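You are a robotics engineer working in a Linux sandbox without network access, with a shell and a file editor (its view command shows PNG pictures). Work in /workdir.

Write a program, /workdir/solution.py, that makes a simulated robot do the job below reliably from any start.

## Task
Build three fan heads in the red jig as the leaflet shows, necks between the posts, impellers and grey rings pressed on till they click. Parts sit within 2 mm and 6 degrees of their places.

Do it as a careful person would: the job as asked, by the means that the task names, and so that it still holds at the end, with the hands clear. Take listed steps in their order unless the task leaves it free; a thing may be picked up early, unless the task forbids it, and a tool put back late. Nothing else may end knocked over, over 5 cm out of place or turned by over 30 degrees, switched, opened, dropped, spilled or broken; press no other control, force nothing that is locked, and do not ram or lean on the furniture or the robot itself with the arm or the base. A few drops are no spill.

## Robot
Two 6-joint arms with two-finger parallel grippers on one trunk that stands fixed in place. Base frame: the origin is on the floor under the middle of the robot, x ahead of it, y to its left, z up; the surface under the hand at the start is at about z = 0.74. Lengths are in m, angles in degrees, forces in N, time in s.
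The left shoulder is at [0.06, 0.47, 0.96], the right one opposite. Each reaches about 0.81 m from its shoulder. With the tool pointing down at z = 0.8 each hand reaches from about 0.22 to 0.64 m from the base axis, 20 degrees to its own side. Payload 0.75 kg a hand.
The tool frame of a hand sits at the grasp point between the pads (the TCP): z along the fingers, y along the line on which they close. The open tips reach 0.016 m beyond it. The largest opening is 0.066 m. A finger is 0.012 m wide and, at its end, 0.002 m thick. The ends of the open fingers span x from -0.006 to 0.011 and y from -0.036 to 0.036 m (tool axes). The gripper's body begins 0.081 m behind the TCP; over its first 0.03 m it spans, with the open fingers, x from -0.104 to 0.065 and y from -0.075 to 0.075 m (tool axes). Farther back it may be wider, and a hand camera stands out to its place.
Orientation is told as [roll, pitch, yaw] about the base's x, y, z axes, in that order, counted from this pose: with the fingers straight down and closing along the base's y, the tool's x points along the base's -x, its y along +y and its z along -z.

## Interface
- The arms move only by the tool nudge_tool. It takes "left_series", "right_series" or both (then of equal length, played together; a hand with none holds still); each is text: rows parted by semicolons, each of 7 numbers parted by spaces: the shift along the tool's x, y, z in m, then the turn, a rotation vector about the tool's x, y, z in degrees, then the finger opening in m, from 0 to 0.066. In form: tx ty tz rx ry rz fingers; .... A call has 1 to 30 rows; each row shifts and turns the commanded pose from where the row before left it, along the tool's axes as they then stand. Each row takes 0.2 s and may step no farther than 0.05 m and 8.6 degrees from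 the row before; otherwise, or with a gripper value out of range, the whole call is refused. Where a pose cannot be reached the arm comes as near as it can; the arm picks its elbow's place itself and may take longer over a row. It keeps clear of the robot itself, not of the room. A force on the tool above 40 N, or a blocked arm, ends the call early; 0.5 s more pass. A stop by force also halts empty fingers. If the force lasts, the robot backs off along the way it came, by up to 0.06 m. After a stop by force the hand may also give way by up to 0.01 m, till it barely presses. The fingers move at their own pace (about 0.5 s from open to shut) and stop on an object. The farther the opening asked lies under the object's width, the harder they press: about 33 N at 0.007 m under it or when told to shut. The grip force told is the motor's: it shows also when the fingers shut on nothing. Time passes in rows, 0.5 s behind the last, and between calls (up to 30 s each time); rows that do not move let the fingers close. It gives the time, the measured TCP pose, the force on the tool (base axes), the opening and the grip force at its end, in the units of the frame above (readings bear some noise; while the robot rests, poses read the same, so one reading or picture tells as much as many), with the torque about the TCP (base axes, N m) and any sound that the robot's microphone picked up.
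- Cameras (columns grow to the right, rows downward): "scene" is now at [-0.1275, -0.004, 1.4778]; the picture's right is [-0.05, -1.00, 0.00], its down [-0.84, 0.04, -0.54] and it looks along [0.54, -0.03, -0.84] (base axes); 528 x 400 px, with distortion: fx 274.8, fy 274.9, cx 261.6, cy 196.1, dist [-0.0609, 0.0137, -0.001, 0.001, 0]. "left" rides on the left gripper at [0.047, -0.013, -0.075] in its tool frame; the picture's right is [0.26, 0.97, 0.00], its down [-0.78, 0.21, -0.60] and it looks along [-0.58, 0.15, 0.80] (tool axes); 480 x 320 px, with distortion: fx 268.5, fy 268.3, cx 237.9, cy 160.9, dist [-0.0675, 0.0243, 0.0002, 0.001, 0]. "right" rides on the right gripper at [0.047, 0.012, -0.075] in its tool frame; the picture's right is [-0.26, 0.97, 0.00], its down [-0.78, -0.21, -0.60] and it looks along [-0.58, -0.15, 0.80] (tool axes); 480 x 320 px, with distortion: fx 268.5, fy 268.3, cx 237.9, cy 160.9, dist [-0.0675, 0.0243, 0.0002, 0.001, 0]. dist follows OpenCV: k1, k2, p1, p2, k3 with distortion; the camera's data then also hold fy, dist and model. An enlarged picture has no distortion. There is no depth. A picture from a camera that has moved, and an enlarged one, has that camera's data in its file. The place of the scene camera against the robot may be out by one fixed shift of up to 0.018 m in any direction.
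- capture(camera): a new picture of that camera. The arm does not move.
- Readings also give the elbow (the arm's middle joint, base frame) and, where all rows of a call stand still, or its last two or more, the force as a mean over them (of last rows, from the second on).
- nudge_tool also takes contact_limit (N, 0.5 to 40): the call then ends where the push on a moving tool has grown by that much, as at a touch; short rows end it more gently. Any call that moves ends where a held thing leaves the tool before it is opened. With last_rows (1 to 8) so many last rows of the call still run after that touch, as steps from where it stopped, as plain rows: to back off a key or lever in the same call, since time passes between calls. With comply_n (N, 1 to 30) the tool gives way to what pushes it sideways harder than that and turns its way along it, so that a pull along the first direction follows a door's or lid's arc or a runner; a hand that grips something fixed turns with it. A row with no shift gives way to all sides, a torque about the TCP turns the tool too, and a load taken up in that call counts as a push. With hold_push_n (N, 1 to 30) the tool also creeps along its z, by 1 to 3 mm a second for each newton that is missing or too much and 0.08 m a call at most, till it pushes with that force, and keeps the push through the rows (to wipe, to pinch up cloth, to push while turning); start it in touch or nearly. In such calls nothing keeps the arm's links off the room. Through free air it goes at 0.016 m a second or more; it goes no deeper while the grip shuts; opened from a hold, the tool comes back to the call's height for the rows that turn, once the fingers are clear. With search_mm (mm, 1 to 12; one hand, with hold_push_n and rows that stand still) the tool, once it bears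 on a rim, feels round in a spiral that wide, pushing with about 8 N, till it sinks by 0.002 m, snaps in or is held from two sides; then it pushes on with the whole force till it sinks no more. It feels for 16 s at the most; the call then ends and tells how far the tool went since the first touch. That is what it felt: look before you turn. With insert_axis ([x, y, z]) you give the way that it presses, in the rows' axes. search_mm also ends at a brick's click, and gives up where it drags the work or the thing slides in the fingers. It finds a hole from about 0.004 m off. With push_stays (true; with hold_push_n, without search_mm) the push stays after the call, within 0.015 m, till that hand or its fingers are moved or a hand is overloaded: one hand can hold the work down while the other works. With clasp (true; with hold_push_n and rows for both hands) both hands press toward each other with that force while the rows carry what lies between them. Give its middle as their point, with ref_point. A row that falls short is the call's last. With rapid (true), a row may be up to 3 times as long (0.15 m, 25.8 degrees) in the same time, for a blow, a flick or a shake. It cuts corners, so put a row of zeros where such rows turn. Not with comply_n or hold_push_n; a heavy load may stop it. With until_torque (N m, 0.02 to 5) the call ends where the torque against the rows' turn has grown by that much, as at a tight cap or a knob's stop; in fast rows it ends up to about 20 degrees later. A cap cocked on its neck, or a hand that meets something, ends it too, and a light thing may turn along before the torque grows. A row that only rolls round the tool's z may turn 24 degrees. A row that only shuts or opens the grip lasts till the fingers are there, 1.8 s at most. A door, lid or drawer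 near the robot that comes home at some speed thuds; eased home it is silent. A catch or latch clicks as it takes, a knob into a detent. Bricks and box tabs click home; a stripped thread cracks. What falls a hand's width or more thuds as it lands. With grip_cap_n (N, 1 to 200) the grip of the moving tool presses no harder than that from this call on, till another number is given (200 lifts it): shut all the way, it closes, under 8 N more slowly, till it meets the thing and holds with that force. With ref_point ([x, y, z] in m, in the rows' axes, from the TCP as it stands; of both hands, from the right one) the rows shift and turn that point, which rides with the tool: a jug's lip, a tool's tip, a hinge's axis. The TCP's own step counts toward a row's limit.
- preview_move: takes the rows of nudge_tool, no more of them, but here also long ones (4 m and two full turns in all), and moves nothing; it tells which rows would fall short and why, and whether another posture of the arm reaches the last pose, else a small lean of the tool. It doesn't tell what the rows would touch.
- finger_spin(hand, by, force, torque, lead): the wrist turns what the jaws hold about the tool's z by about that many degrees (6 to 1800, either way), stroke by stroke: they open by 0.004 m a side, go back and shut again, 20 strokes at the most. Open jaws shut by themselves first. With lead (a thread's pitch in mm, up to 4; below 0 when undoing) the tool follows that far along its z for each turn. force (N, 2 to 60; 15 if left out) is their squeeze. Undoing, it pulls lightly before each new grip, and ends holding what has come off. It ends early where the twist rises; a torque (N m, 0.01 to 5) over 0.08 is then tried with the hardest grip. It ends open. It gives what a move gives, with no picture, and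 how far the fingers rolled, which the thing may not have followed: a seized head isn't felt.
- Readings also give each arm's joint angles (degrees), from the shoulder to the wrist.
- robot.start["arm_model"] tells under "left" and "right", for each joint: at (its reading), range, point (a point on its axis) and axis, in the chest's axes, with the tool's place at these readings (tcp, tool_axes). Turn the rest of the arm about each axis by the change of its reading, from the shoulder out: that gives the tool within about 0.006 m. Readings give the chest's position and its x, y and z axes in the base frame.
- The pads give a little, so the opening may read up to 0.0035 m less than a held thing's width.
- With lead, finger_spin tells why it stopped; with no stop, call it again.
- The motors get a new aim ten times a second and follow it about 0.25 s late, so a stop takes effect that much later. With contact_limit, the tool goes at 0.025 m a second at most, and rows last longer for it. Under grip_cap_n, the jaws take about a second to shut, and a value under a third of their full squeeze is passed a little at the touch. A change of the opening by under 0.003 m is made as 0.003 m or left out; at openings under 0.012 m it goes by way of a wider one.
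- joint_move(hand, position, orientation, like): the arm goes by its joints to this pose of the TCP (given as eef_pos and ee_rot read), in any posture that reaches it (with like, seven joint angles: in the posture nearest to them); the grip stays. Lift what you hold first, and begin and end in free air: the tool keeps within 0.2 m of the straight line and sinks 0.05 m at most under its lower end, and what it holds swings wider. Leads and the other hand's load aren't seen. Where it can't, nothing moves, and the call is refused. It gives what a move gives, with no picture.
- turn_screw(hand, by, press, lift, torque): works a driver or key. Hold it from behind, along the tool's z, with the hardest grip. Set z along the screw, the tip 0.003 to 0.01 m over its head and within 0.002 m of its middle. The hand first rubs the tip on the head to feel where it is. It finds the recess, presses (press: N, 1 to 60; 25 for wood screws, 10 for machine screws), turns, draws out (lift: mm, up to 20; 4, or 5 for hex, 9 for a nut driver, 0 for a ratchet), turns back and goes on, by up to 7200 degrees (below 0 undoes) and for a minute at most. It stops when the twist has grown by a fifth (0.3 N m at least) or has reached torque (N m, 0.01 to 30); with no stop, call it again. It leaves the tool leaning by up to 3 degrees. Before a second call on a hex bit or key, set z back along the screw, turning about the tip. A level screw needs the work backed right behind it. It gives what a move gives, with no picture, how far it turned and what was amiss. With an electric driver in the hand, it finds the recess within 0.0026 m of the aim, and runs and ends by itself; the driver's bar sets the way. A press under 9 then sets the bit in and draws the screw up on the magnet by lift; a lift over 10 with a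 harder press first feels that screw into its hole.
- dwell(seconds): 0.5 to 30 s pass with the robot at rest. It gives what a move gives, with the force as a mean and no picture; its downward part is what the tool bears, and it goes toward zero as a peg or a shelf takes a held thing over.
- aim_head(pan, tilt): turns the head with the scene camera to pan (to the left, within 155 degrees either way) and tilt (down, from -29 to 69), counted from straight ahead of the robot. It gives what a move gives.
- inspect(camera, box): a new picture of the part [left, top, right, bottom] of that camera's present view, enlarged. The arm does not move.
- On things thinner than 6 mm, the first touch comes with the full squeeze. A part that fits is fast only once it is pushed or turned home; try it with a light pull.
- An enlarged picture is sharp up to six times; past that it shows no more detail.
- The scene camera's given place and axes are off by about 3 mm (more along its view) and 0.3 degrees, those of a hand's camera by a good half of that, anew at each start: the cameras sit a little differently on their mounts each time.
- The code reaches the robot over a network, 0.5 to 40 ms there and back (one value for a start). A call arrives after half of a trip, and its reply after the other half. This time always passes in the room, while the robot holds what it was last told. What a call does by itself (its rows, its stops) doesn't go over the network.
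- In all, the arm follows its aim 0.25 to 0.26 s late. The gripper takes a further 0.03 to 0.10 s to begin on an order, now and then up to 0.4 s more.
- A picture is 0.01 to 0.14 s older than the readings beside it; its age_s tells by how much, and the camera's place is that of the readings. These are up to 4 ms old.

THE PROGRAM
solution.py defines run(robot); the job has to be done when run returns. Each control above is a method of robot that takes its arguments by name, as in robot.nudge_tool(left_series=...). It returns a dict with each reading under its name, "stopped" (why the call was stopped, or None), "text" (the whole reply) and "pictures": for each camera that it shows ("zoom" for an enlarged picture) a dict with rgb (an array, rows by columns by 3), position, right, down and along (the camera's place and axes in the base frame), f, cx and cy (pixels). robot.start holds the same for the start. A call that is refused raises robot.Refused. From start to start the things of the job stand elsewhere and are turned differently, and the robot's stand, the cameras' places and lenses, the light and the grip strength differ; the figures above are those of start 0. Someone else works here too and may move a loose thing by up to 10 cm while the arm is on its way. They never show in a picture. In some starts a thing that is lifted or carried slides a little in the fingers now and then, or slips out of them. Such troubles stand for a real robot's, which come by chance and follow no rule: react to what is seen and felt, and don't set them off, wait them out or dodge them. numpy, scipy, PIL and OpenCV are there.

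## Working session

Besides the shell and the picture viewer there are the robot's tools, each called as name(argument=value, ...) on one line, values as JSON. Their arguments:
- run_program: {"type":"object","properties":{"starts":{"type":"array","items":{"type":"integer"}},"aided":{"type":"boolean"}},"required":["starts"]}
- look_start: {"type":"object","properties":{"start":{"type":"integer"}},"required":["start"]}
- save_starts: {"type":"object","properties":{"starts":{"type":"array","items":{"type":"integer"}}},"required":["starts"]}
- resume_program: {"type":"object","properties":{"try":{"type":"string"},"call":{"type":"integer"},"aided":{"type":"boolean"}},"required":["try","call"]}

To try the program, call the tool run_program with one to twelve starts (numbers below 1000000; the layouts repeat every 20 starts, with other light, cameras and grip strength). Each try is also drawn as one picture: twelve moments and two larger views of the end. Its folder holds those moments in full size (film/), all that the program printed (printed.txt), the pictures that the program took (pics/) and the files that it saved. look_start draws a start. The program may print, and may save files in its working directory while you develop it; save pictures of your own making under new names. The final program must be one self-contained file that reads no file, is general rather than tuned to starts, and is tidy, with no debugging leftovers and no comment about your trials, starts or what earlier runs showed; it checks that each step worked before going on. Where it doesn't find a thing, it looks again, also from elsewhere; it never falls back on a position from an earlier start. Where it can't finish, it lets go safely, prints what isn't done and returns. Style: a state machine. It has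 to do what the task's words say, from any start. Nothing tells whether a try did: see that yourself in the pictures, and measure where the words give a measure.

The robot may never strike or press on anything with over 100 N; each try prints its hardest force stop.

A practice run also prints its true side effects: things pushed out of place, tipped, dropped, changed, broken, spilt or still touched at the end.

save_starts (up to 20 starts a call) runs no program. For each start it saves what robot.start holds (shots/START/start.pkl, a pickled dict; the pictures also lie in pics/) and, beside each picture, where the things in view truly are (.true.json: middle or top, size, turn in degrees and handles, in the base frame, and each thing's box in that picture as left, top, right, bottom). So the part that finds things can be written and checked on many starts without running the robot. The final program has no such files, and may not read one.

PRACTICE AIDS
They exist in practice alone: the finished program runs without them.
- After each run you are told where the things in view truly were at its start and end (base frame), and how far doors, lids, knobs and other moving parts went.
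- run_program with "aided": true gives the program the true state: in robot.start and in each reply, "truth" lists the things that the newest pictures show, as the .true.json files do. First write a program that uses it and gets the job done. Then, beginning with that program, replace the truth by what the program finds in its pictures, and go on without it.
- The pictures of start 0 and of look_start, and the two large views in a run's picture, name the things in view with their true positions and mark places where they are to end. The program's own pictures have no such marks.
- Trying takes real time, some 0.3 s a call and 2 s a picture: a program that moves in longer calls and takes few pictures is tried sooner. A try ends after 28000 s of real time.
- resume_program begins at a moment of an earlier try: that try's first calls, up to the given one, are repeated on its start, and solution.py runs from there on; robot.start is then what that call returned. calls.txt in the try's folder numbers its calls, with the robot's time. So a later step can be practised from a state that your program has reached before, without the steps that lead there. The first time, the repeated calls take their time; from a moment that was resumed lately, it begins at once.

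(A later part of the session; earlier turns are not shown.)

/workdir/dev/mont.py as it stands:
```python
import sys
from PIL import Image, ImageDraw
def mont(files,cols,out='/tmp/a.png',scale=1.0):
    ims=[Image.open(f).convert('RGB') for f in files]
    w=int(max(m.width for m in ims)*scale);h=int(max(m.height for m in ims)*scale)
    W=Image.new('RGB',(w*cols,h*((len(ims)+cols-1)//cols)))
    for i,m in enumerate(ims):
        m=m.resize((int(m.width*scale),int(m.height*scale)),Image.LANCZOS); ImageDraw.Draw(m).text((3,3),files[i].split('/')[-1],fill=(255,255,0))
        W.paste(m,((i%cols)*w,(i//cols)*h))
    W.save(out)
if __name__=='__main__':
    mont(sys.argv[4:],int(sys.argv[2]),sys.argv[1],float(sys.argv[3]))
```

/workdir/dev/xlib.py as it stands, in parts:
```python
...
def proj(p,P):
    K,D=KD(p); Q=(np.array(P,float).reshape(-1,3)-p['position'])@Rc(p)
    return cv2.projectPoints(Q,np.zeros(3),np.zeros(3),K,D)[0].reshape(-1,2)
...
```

View /tmp/a.png

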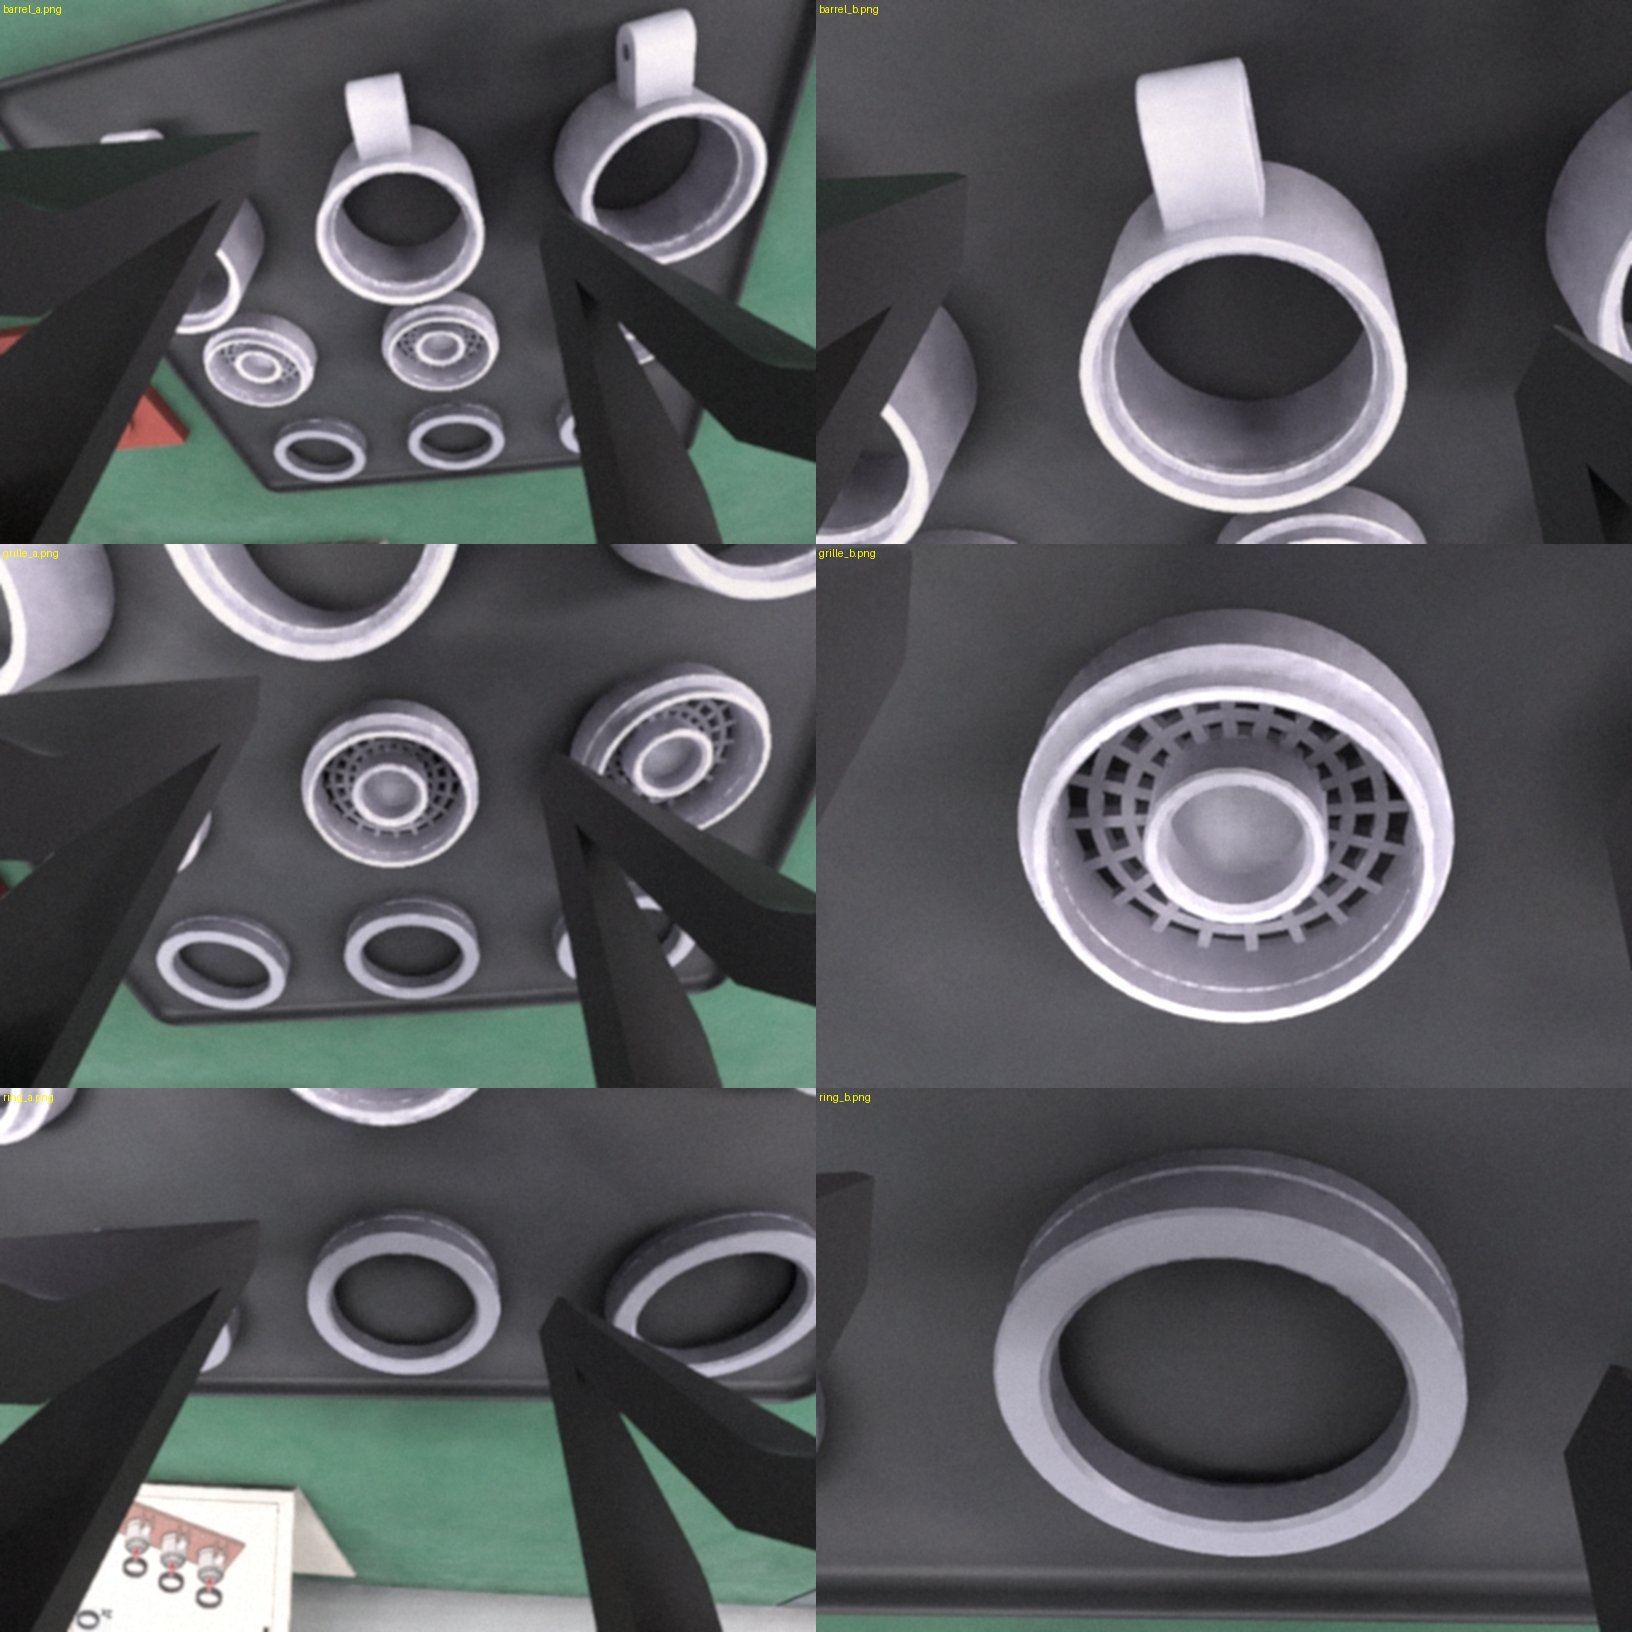

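View /tmp/b.png

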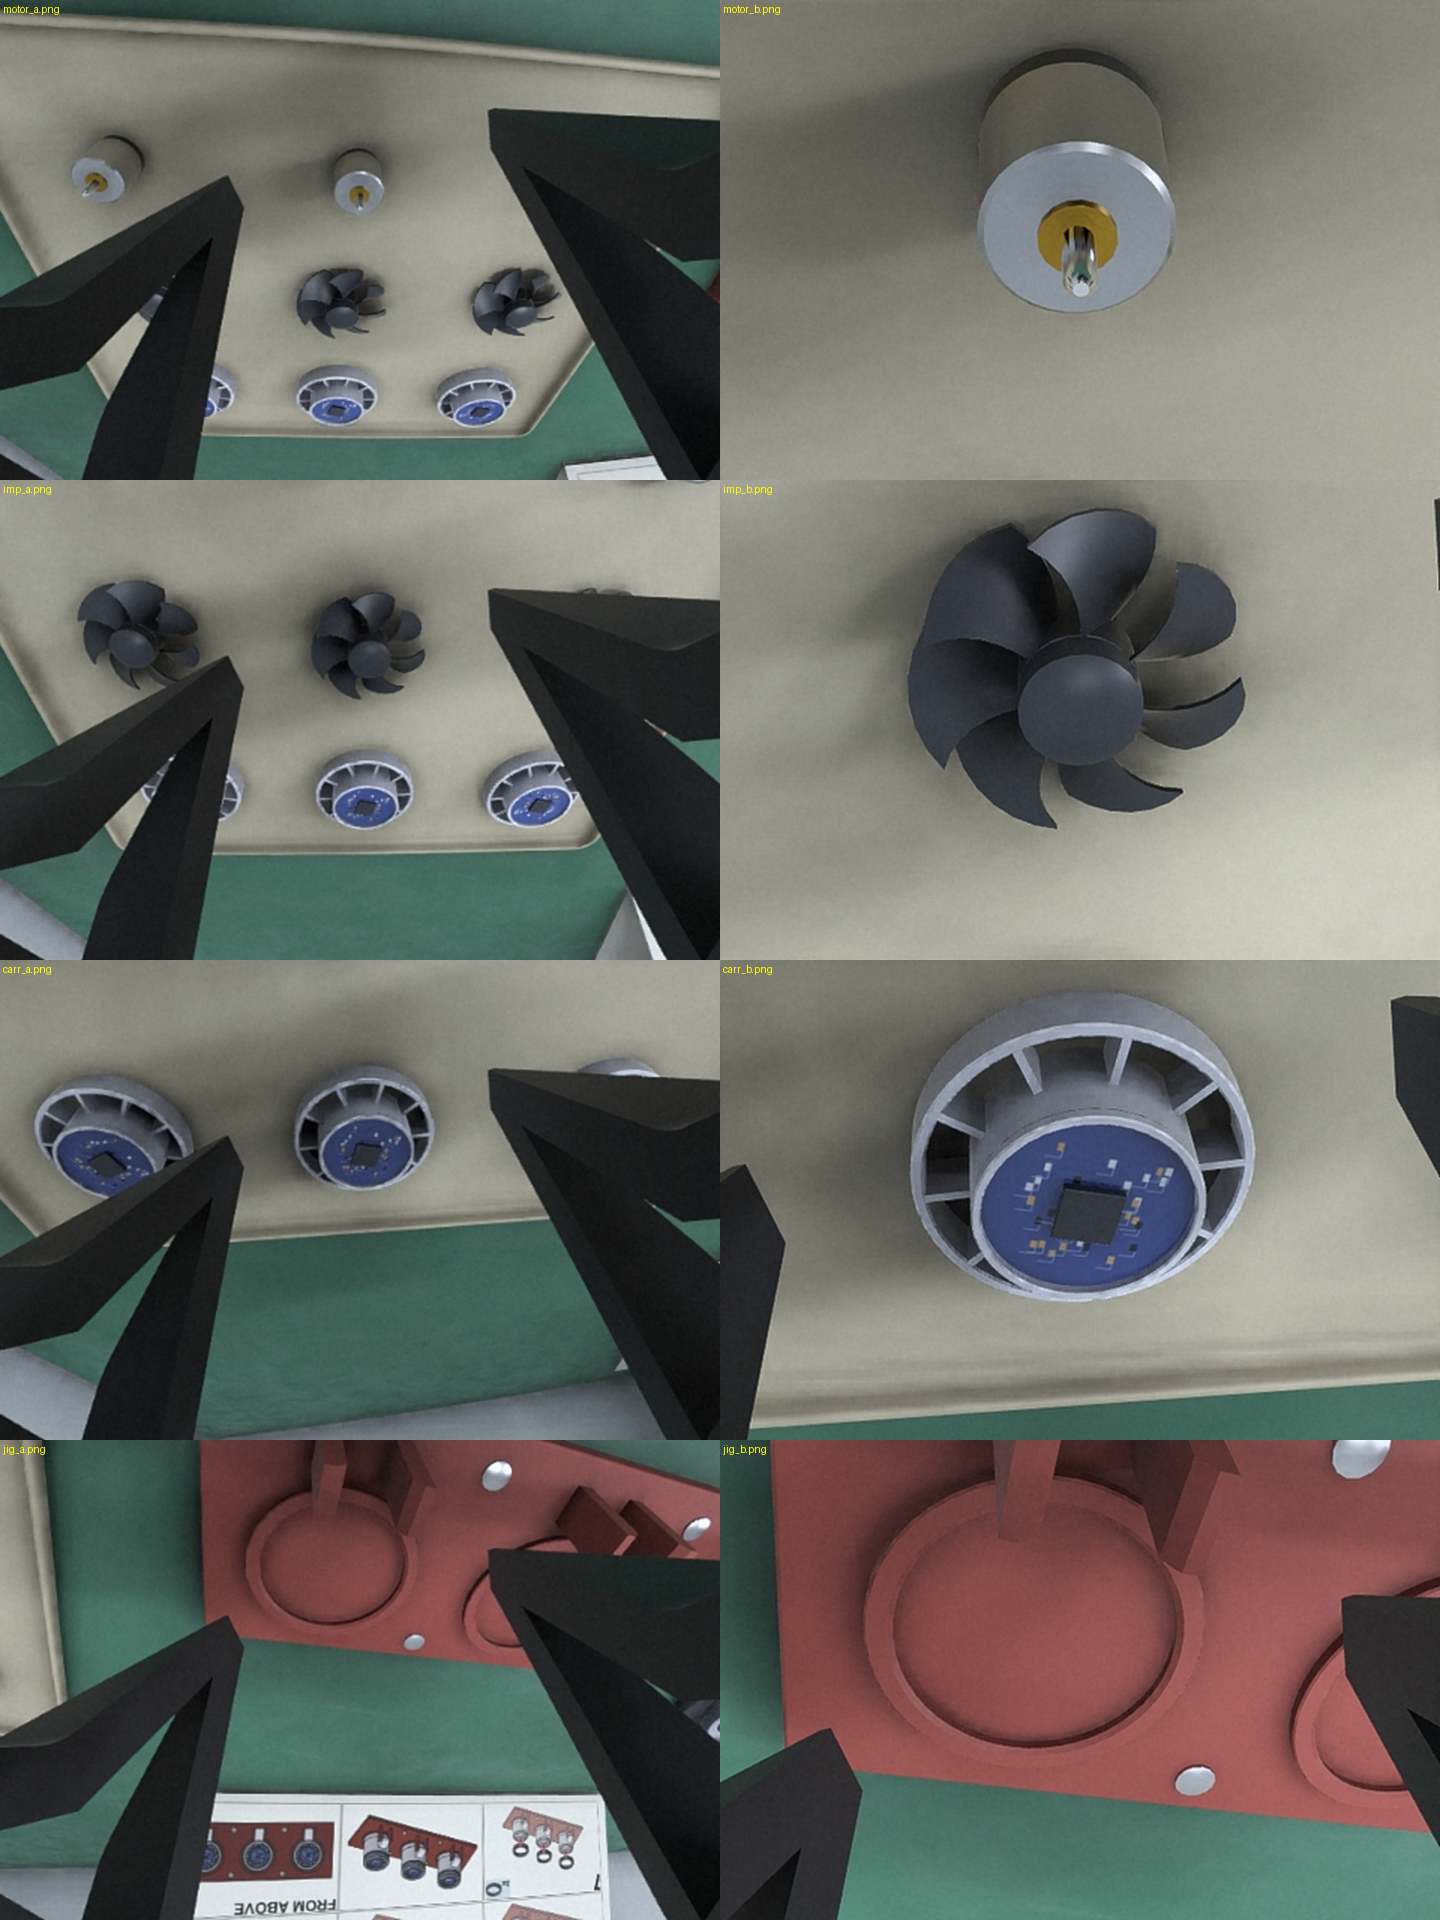

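View /tmp/c.png

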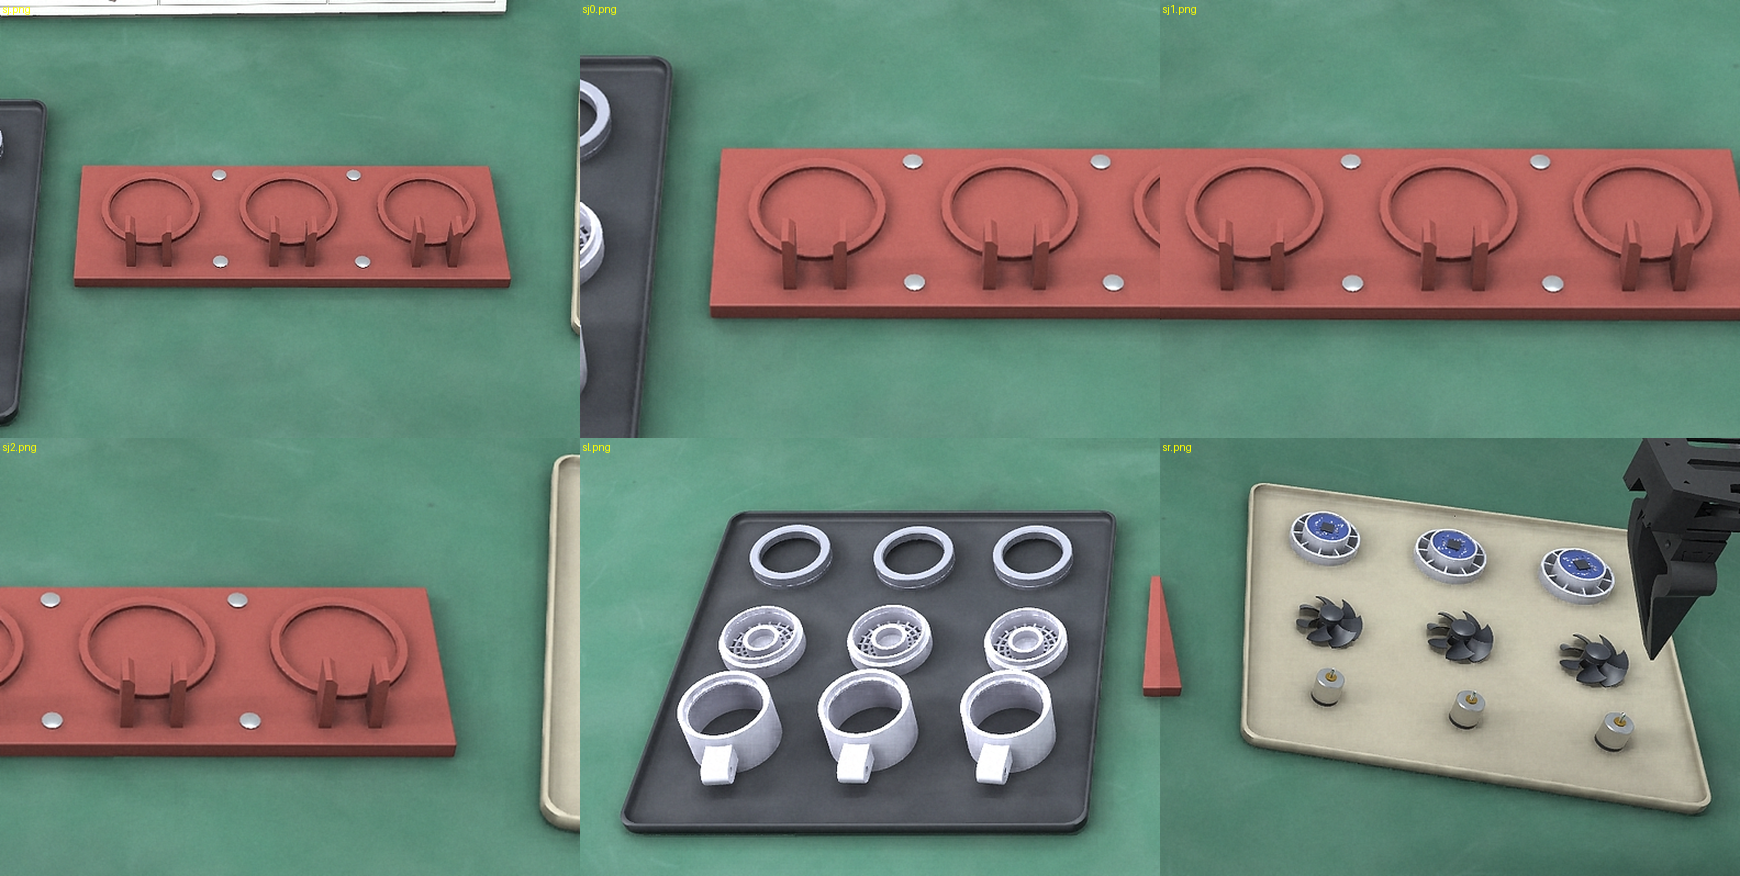

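```bash
cd /workdir
cat > dev/fit0.py <<'EOF'
import numpy as np, cv2
from scipy.spatial.transform import Rotation as Rot
from scipy.optimize import least_squares
from scipy.ndimage import gaussian_filter1d
class View:
    def __init__(s,p):
        s.p=p; s.img=p['rgb'].astype(np.float32); s.f=np.array([p['f'],p.get('fy',p['f'])]); s.c=np.array([p['cx'],p['cy']])
        s.D=np.array(p.get('dist',[0]*5),float); s.R=np.array([p['right'],p['down'],p['along']]).T
        s.R=Rot.from_matrix(s.R).as_matrix(); s.o=np.array(p['position'],float)
    def pc(s,Q):
        x=Q[...,0]/Q[...,2]; y=Q[...,1]/Q[...,2]; k1,k2,p1,p2,_=s.D; r=x*x+y*y; g=1+k1*r+k2*r*r
        return np.stack([x*g+2*p1*x*y+p2*(r+2*x*x),y*g+p1*(r+2*y*y)+2*p2*x*y],-1)*s.f+s.c
    def proj(s,P,R=None,o=None): return s.pc((P-(s.o if o is None else o))@(s.R if R is None else R))
    def rays(s,uv):
        K=np.array([[s.f[0],0,s.c[0]],[0,s.f[1],s.c[1]],[0,0,1]]); n=cv2.undistortPoints(np.array(uv,float).reshape(-1,1,2),K,s.D).reshape(-1,2)
        return np.c_[n,np.ones(len(n))]
    def onz(s,uv,z):
        r=s.rays(uv)@s.R.T; return s.o+r*((z-s.o[2])/r[:,2:])
    def edges(s,uv,t,rng,pol=0,sig=0.8):
        n=np.c_[-t[:,1],t[:,0]]; k=np.arange(-rng-2,rng+2.01,0.5)
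        pr=0
        for a in (-1.5,0,1.5):
            g=(uv[:,None]+k[None,:,None]*n[:,None]+a*t[:,None]).astype(np.float32)
            pr=pr+cv2.remap(s.img,g[...,0],g[...,1],cv2.INTER_LINEAR,borderMode=cv2.BORDER_REPLICATE)/3
        d=gaussian_filter1d(pr,sig*2,axis=1,order=1)*2; m=np.linalg.norm(d,axis=2)
        m=m*((d.sum(2)*np.reshape(pol,(-1,1)))>=0)
        w=m*np.exp(-0.5*(k/rng)**2); pk=np.zeros_like(m,bool); pk[:,1:-1]=(m[:,1:-1]>=m[:,:-2])&(m[:,1:-1]>m[:,2:]); w=w*pk*(np.abs(k)<=rng)
        i=np.clip(w.argmax(1),1,len(k)-2); r=np.arange(len(i)); a,b,c=m[r,i-1],m[r,i],m[r,i+1]
        off=k[i]+0.25*(a-c)/np.minimum(a-2*b+c,-1e-6)
        H,W=s.img.shape[:2]
        ok=(w[r,i]>0)&(uv[:,0]>2)&(uv[:,0]<W-3)&(uv[:,1]>2)&(uv[:,1]<H-3)
        return uv+off[:,None]*n,n,b*ok
def circle(r,z,c=(0,0),a0=0,a1=360,n=90):
    a=np.radians(np.linspace(a0,a1,n,endpoint=False)); 
    return np.c_[c[0]+r*np.cos(a),c[1]+r*np.sin(a),z+0*a],np.c_[-np.sin(a),np.cos(a),0*a]
def line(a,b,n=30):
    a,b=np.array(a,float),np.array(b,float); t=(np.arange(n)+.5)[:,None]/n
    return a+t*(b-a),np.tile((b-a)/np.linalg.norm(b-a),(n,1))
def rzmap(v,R,t,rs,zs,a0=0,a1=360):
    """mean edge strength of every circle about the axis (R,t in camera frame)"""
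    g=cv2.GaussianBlur(v.img,(0,0),0.7); gx=cv2.Sobel(g,-1,1,0)/8; gy=cv2.Sobel(g,-1,0,1)/8
    a=np.radians(np.linspace(a0,a1,120,endpoint=False)); out=np.zeros((len(zs),len(rs)))
    for i,z in enumerate(zs):
        P=np.stack([rs[:,None]*np.cos(a),rs[:,None]*np.sin(a),z+0*rs[:,None]*a],-1); T=np.stack([-np.sin(a),np.cos(a),0*a],-1)
        u=v.pc(P@R.T+t); d=v.pc((P+1e-5*T)@R.T+t)-u; d/=np.linalg.norm(d,axis=2,keepdims=True); u=u.astype(np.float32)
        X=cv2.remap(gx,u[...,0],u[...,1],1); Y=cv2.remap(gy,u[...,0],u[...,1],1)
        out[i]=np.sqrt(np.linalg.norm(-X*d[...,1:]+Y*d[...,:1],axis=2)).mean(1)
    return out
EOF
python3 - <<'EOF'
import pickle,sys,json; sys.path.insert(0,'/workdir/dev')
from fit0 import *
# scene camera offset from truth boxes
for i in range(0,20,2):
    s=pickle.load(open(f'/workdir/shots/{i}/start.pkl','rb')); v=View(s['pictures']['scene'])
    T=json.load(open(f'/workdir/shots/{i}/pics/000_scene.true.json'))['things']
    d=[v.onz([[(t['box'][0]+t['box'][2])/2,(t['box'][1]+t['box'][3])/2]],t['centre'][2])[0]-t['centre'] for t in T if 'grille' in t['name'] or 'motor' in t['name'] or 'imp' in t['name']]
    print(i,(np.median(d,0)*1000).round(1)[:2],end=' ')
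print()
L=pickle.load(open('/workdir/runs/005_start0/log.pkl','rb'))
Z=[o['pictures']['zoom'] for n,k,o in L if n=='inspect']
v=View(Z[10]); a=v.img
m=((a.min(2)>150)).astype(np.uint8); n,lab,st,ce=cv2.connectedComponentsWithStats(m)
print(v.onz(ce[[k for k in range(1,n) if 30<st[k,4]<200]],0.749).round(4))
print(v.onz(np.array([[82,166],[489,167],[75,278],[511,279]])/1.1,0.748).round(4))
print(v.onz(np.array([[101,208],[200,208],[150,173],[150,244],[377,209],[476,209]])/1.1,0.752).round(4))
EOF
```

```text
0 [ 9.1 -9.7] 2 [-3.6 13.8] Traceback (most recent call last):
  File "<stdin>", line 7, in <module>
KeyError: 'box'
```

```bash
cd /workdir; python3 - <<'EOF'
import pickle,sys,json; sys.path.insert(0,'/workdir/dev')
from fit0 import *
for i in range(0,20,2):
    s=pickle.load(open(f'/workdir/shots/{i}/start.pkl','rb')); v=View(s['pictures']['scene'])
    T=json.load(open(f'/workdir/shots/{i}/pics/000_scene.true.json'))['things']
    d=[v.onz([[(t['box'][0]+t['box'][2])/2,(t['box'][1]+t['box'][3])/2]],t['centre'][2])[0]-t['centre'] for t in T if 'box' in t and('grille' in t['name'] or 'motor' in t['name'] or 'imp' in t['name'])]
    print(i,(np.median(d,0)*1000).round(1)[:2],end=' ')
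print()
L=pickle.load(open('/workdir/runs/005_start0/log.pkl','rb'))
Z=[o['pictures']['zoom'] for n,k,o in L if n=='inspect']
v=View(Z[10]); a=v.img
m=((a.min(2)>150)).astype(np.uint8); n,lab,st,ce=cv2.connectedComponentsWithStats(m)
print(v.onz(ce[[k for k in range(1,n) if 30<st[k,4]<200]],0.749).round(4))
print(v.onz(np.array([[82,166],[489,167],[75,278],[511,279]])/1.1,0.748).round(4))
print(v.onz(np.array([[101,208],[200,208],[150,173],[150,244],[377,209],[476,209]])/1.1,0.752).round(4))
EOF
```

```text
0 [ 9.1 -9.7] 2 [-3.6 13.8] 4 [ 7.7 -9.1] 6 [-11.3 -10.9] 8 [-13.5   1.7] 10 [11.3  3.5] 12 [-24.1  -4.2] 14 [10.8 -8.3] 16 [-23.7   6.5] 18 [ 2.3 -3.4] 
[[ 0.6421 -0.0222  0.749 ]
 [ 0.6421 -0.1175  0.749 ]
 [ 0.5597 -0.0217  0.749 ]
 [ 0.5593 -0.117   0.749 ]]
[[ 0.6518  0.0753  0.748 ]
 [ 0.6511 -0.2147  0.748 ]
 [ 0.5457  0.0746  0.748 ]
 [ 0.5451 -0.2142  0.748 ]]
[[ 0.6063  0.0597  0.752 ]
 [ 0.6064 -0.0085  0.752 ]
 [ 0.6407  0.0266  0.752 ]
 [ 0.5726  0.0253  0.752 ]
 [ 0.6056 -0.1305  0.752 ]
 [ 0.6056 -0.1987  0.752 ]]
```

```bash
cd /workdir; cat > dev/jigfit.py <<'EOF'
import pickle,sys,json; sys.path.insert(0,'/workdir/dev')
from fit0 import *
L=pickle.load(open('/workdir/runs/005_start0/log.pkl','rb'))
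Z=[o['pictures']['zoom'] for n,k,o in L if n=='inspect']
C=[o['pictures']['right'] for n,k,o in L if n=='capture' and k['camera']=='right']
va,vb=View(C[-1]),View(Z[6])
# initial pose of the hand camera from screws and corner
P=np.array([[0.036,-0.0475,0.001],[-0.047,-0.0475,0.001],[-0.047,0.0475,0.001],[0.045,-0.145,0],[0,-0.095,0]])
uv=np.array([[414,1642],[497,1476],[697,1529],[208,1633],[331,1565]],float); uv[:,1]-=1440; uv/=1.5
n=va.rays(uv)[:,:2]; ok,rv,tv=cv2.solvePnP(P,n,np.eye(3),None,flags=cv2.SOLVEPNP_SQPNP)
G=dict(ro=0.034,rc=0.0305,ri=0.0288,h=0.004,hc=0.002,sx1=0.036,sx0=-0.047,sr=0.0048,sz=0.001,px1=0.045,px0=-0.061,py=0.145,pt=0.008,
       qx1=-0.036,qx0=-0.052,qy0=0.0092,qy1=0.0172,qh=0.036)
names=list(G)
def model(g,hand):
    E=[]
    for y in ((-0.095,) if hand else (-0.095,0,0.095)):
        E+=[circle(g['ro'],g['h'],(0,y),-130,130),circle(g['rc'],g['h'],(0,y),-130,130),circle(g['ri'],0,(0,y),-60,60,40),circle(g['ri'],g['hc'],(0,y),-60,60,40)]
        if not hand: E+=[circle(g['ro'],0,(0,y),110,140,10),circle(g['ro'],0,(0,y),-140,-110,10)]
    for x in (g['sx0'],g['sx1']):
        for y in (-0.0475,0.0475): E+=[circle(g['sr'],g['sz'],(x,y),n=24)]
    E+=[line([g['px1'],-0.14,0],[g['px1'],-0.02 if hand else 0.14,0]),line([g['px0'],-0.14,0],[g['px0'],0.14,0]),line([-0.06,-g['py'],0],[0.04,-g['py'],0])]
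    if not hand: E+=[line([-0.06,g['py'],0],[0.04,g['py'],0]),line([g['px0'],-0.14,-g['pt']],[g['px0'],0.14,-g['pt']])]
    return np.vstack([e[0] for e in E]),np.vstack([e[1] for e in E])
vs=[View(Z[i]) for i in (7,8,9,10)]
Rs=vs[0].R.T; ts=Rs@(np.array([0.606,-0.0697,0.748])-vs[0].o)
x=np.r_[Rot.from_matrix(Rs).as_rotvec(),ts,rv.ravel(),tv.ravel(),[G[k] for k in names]]
views=[(v,0) for v in vs]+[(va,1),(vb,1)]
def pr(x,v,h,P): return v.pc(Rot.from_rotvec(x[6*h:6*h+3]).apply(P)+x[6*h+3:6*h+6])
x0=x.copy()
for it,rng in enumerate((4,4,3,2,2,1.5)):
    g=dict(zip(names,x[12:])); M=[]
    for v,h in views:
        P,T=model(g,h); u=pr(x,v,h,P); t=pr(x,v,h,P+1e-5*T)-u; t/=np.linalg.norm(t,axis=1,keepdims=True)
        M.append(v.edges(u,t,rng*(1.5 if v is vb else 1)))
    def res(x):
        g=dict(zip(names,x[12:]))
        return np.concatenate([((pr(x,v,h,model(g,h)[0])-m[0])*m[1]).sum(1)*(m[2]>1.5) for (v,h),m in zip(views,M)]+[(x[12:]-x0[12:])*(300 if it>1 else 1e4)])
    x=least_squares(res,x,loss='cauchy',f_scale=0.4,x_scale=1e-3).x
print({k:round(v*1000,2) for k,v in zip(names,x[12:])})
g=dict(zip(names,x[12:]))
Rh=Rot.from_rotvec(x[6:9]).as_matrix(); Rs=Rot.from_rotvec(x[:3]).as_matrix()
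print('scene: jig at',vs[0].o+vs[0].R@x[3:6],np.degrees(Rot.from_matrix(vs[0].R@Rs).as_rotvec()))
print('hand: jig at',va.o+va.R@x[9:12],np.degrees(Rot.from_matrix(va.R@Rh).as_rotvec()))
ims=[]
for v,h in (views[2],views[5]):
    im=cv2.resize(v.p['rgb'],None,fx=3,fy=3,interpolation=cv2.INTER_CUBIC)
    P=[model(g,h)[0]]
    for y in (-0.095,0):
      for s in (-1,1):
        for xx in (g['qx0'],g['qx1']):
            for yy in (g['qy0'],g['qy1']): P.append(line([xx,y+s*yy,0],[xx,y+s*yy,g['qh']],18)[0])
    for u in pr(x,v,h,np.vstack(P)): cv2.circle(im,tuple(np.round((u+.5)*3-.5).astype(int)),1,(255,255,0),-1)
    ims.append(im[:,:1440])
cv2.imwrite('/tmp/a.png',np.vstack([ims[0][350:950],ims[1]])[...,::-1])
pickle.dump(x,open('/tmp/jigx.pkl','wb'))
EOF
python3 dev/jigfit.py
```

```text
Traceback (most recent call last):
  File "/workdir/dev/jigfit.py", line 10, in <module>
    n=va.rays(uv)[:,:2]; ok,rv,tv=cv2.solvePnP(P,n,np.eye(3),None,flags=cv2.SOLVEPNP_SQPNP)
                                  ~~~~~~~~~~~~^^^^^^^^^^^^^^^^^^^^^^^^^^^^^^^^^^^^^^^^^^^^^
cv2.error: OpenCV(4.12.0) /io/opencv/modules/calib3d/src/solvepnp.cpp:835: error: (-215:Assertion failed) ( (npoints >= 4) || (npoints == 3 && flags == SOLVEPNP_ITERATIVE && useExtrinsicGuess) || (npoints >= 3 && flags == SOLVEPNP_SQPNP) ) && npoints == std::max(ipoints.checkVector(2, CV_32F), ipoints.checkVector(2, CV_64F)) in function 'solvePnPGeneric'
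```

View /tmp/a.png

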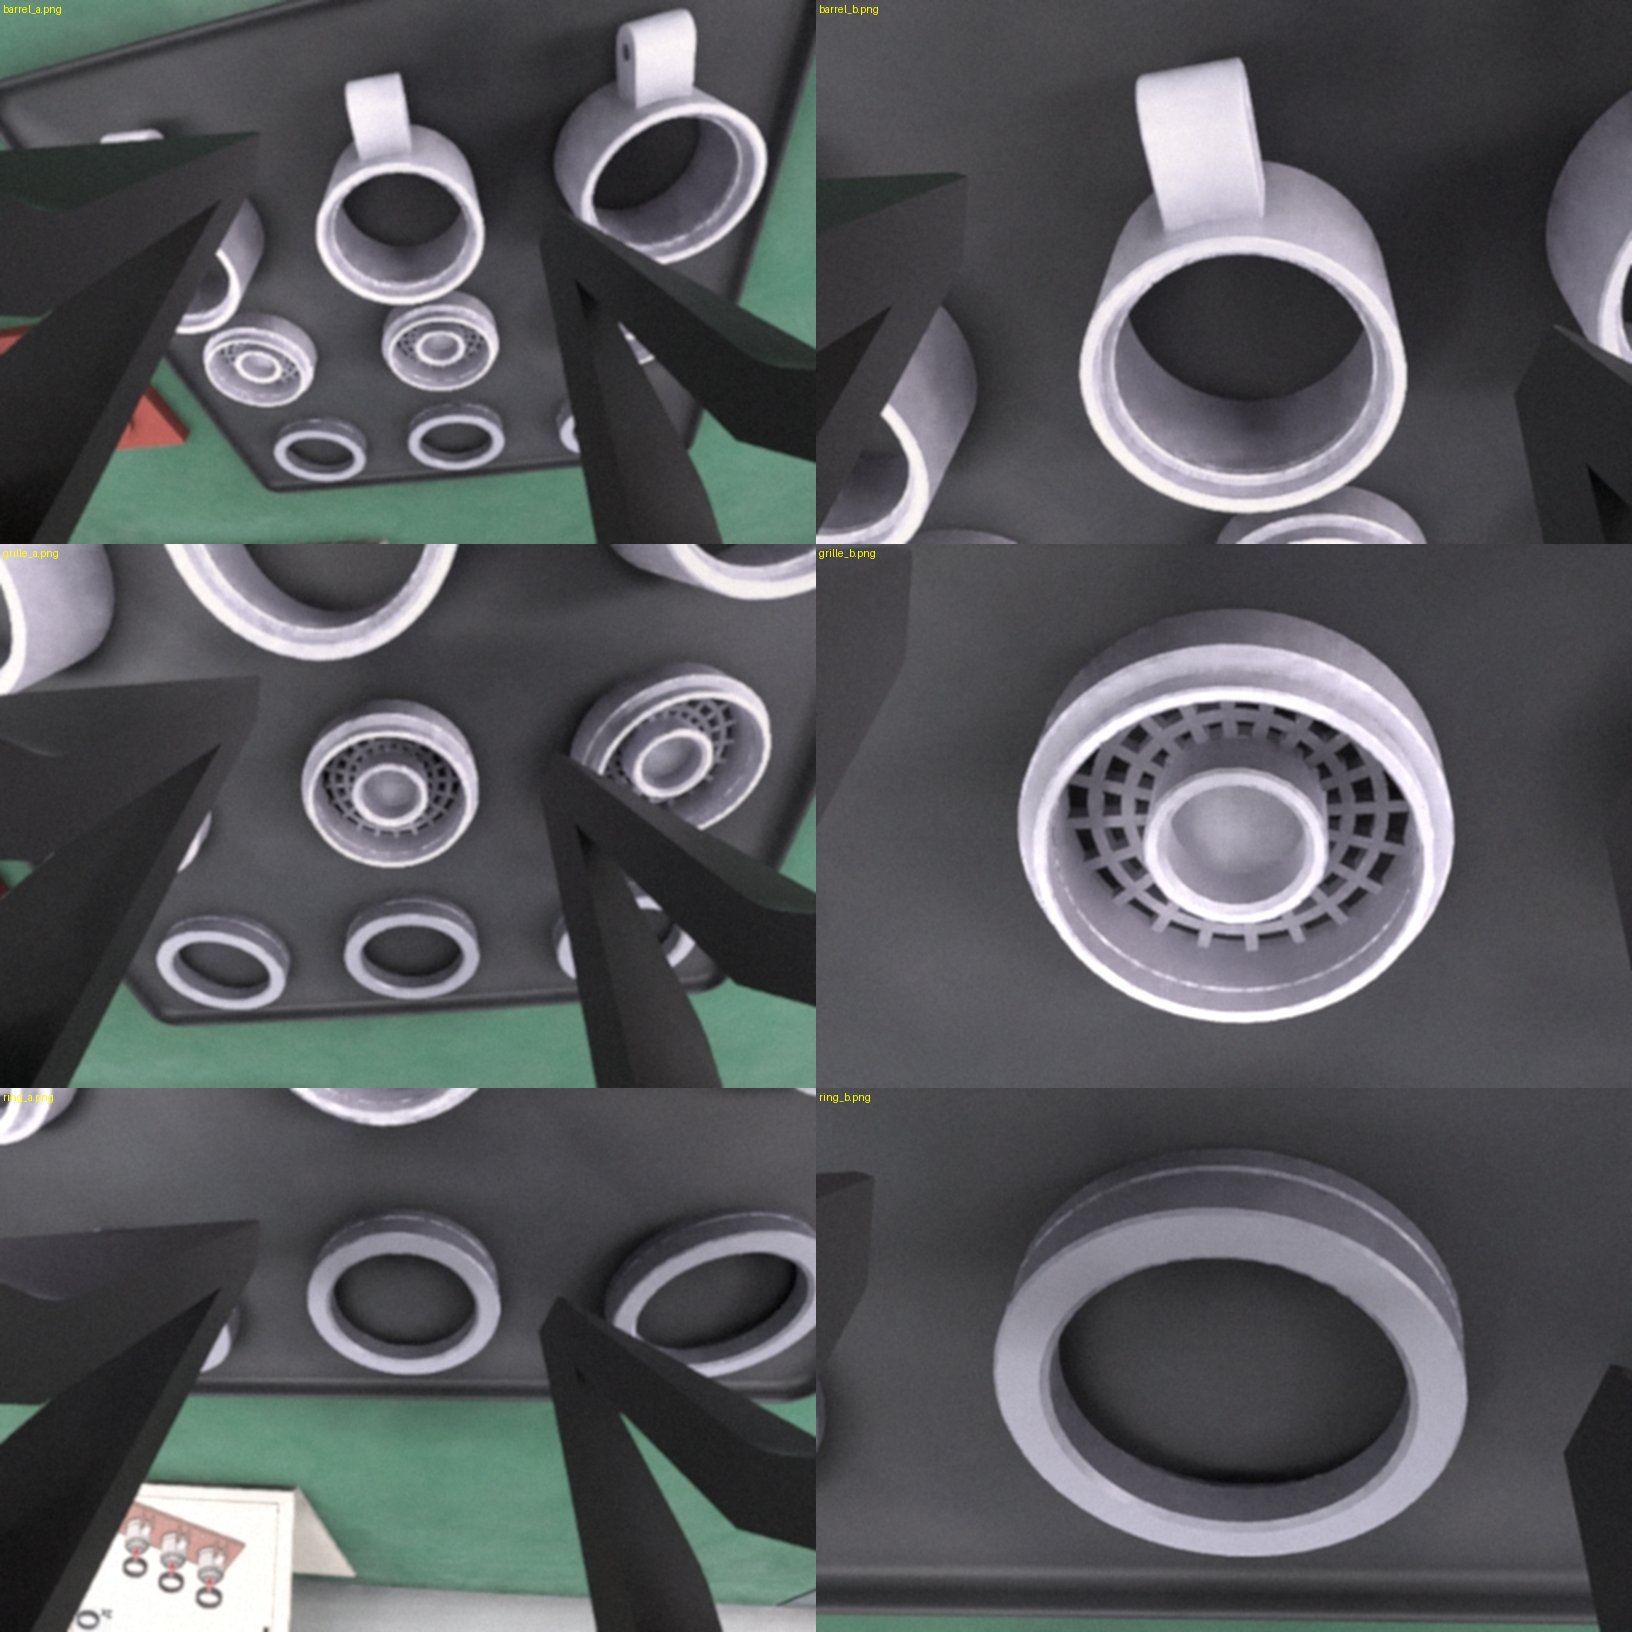

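```bash
cd /workdir; sed -i 's/n=va.rays(uv)\[:,:2\];/n=va.rays(uv)[:,:2].copy();/' dev/jigfit.py; rm /tmp/a.png; python3 dev/jigfit.py
```

```text
{'ro': np.float64(33.71), 'rc': np.float64(28.05), 'ri': np.float64(28.25), 'h': np.float64(0.4), 'hc': np.float64(-0.02), 'sx1': np.float64(34.29), 'sx0': np.float64(-47.7), 'sr': np.float64(4.89), 'sz': np.float64(-2.12), 'px1': np.float64(41.19), 'px0': np.float64(-65.1), 'py': np.float64(144.11), 'pt': np.float64(8.97), 'qx1': np.float64(-36.0), 'qx0': np.float64(-52.0), 'qy0': np.float64(9.2), 'qy1': np.float64(17.2), 'qh': np.float64(36.0)}
scene: jig at [ 0.60557807 -0.06950352  0.75317893] [-0.17538536 -0.15579325 -0.26076631]
hand: jig at [ 0.58616102 -0.06342447  0.74565712] [-1.8605544   0.6129475   2.54638574]
```

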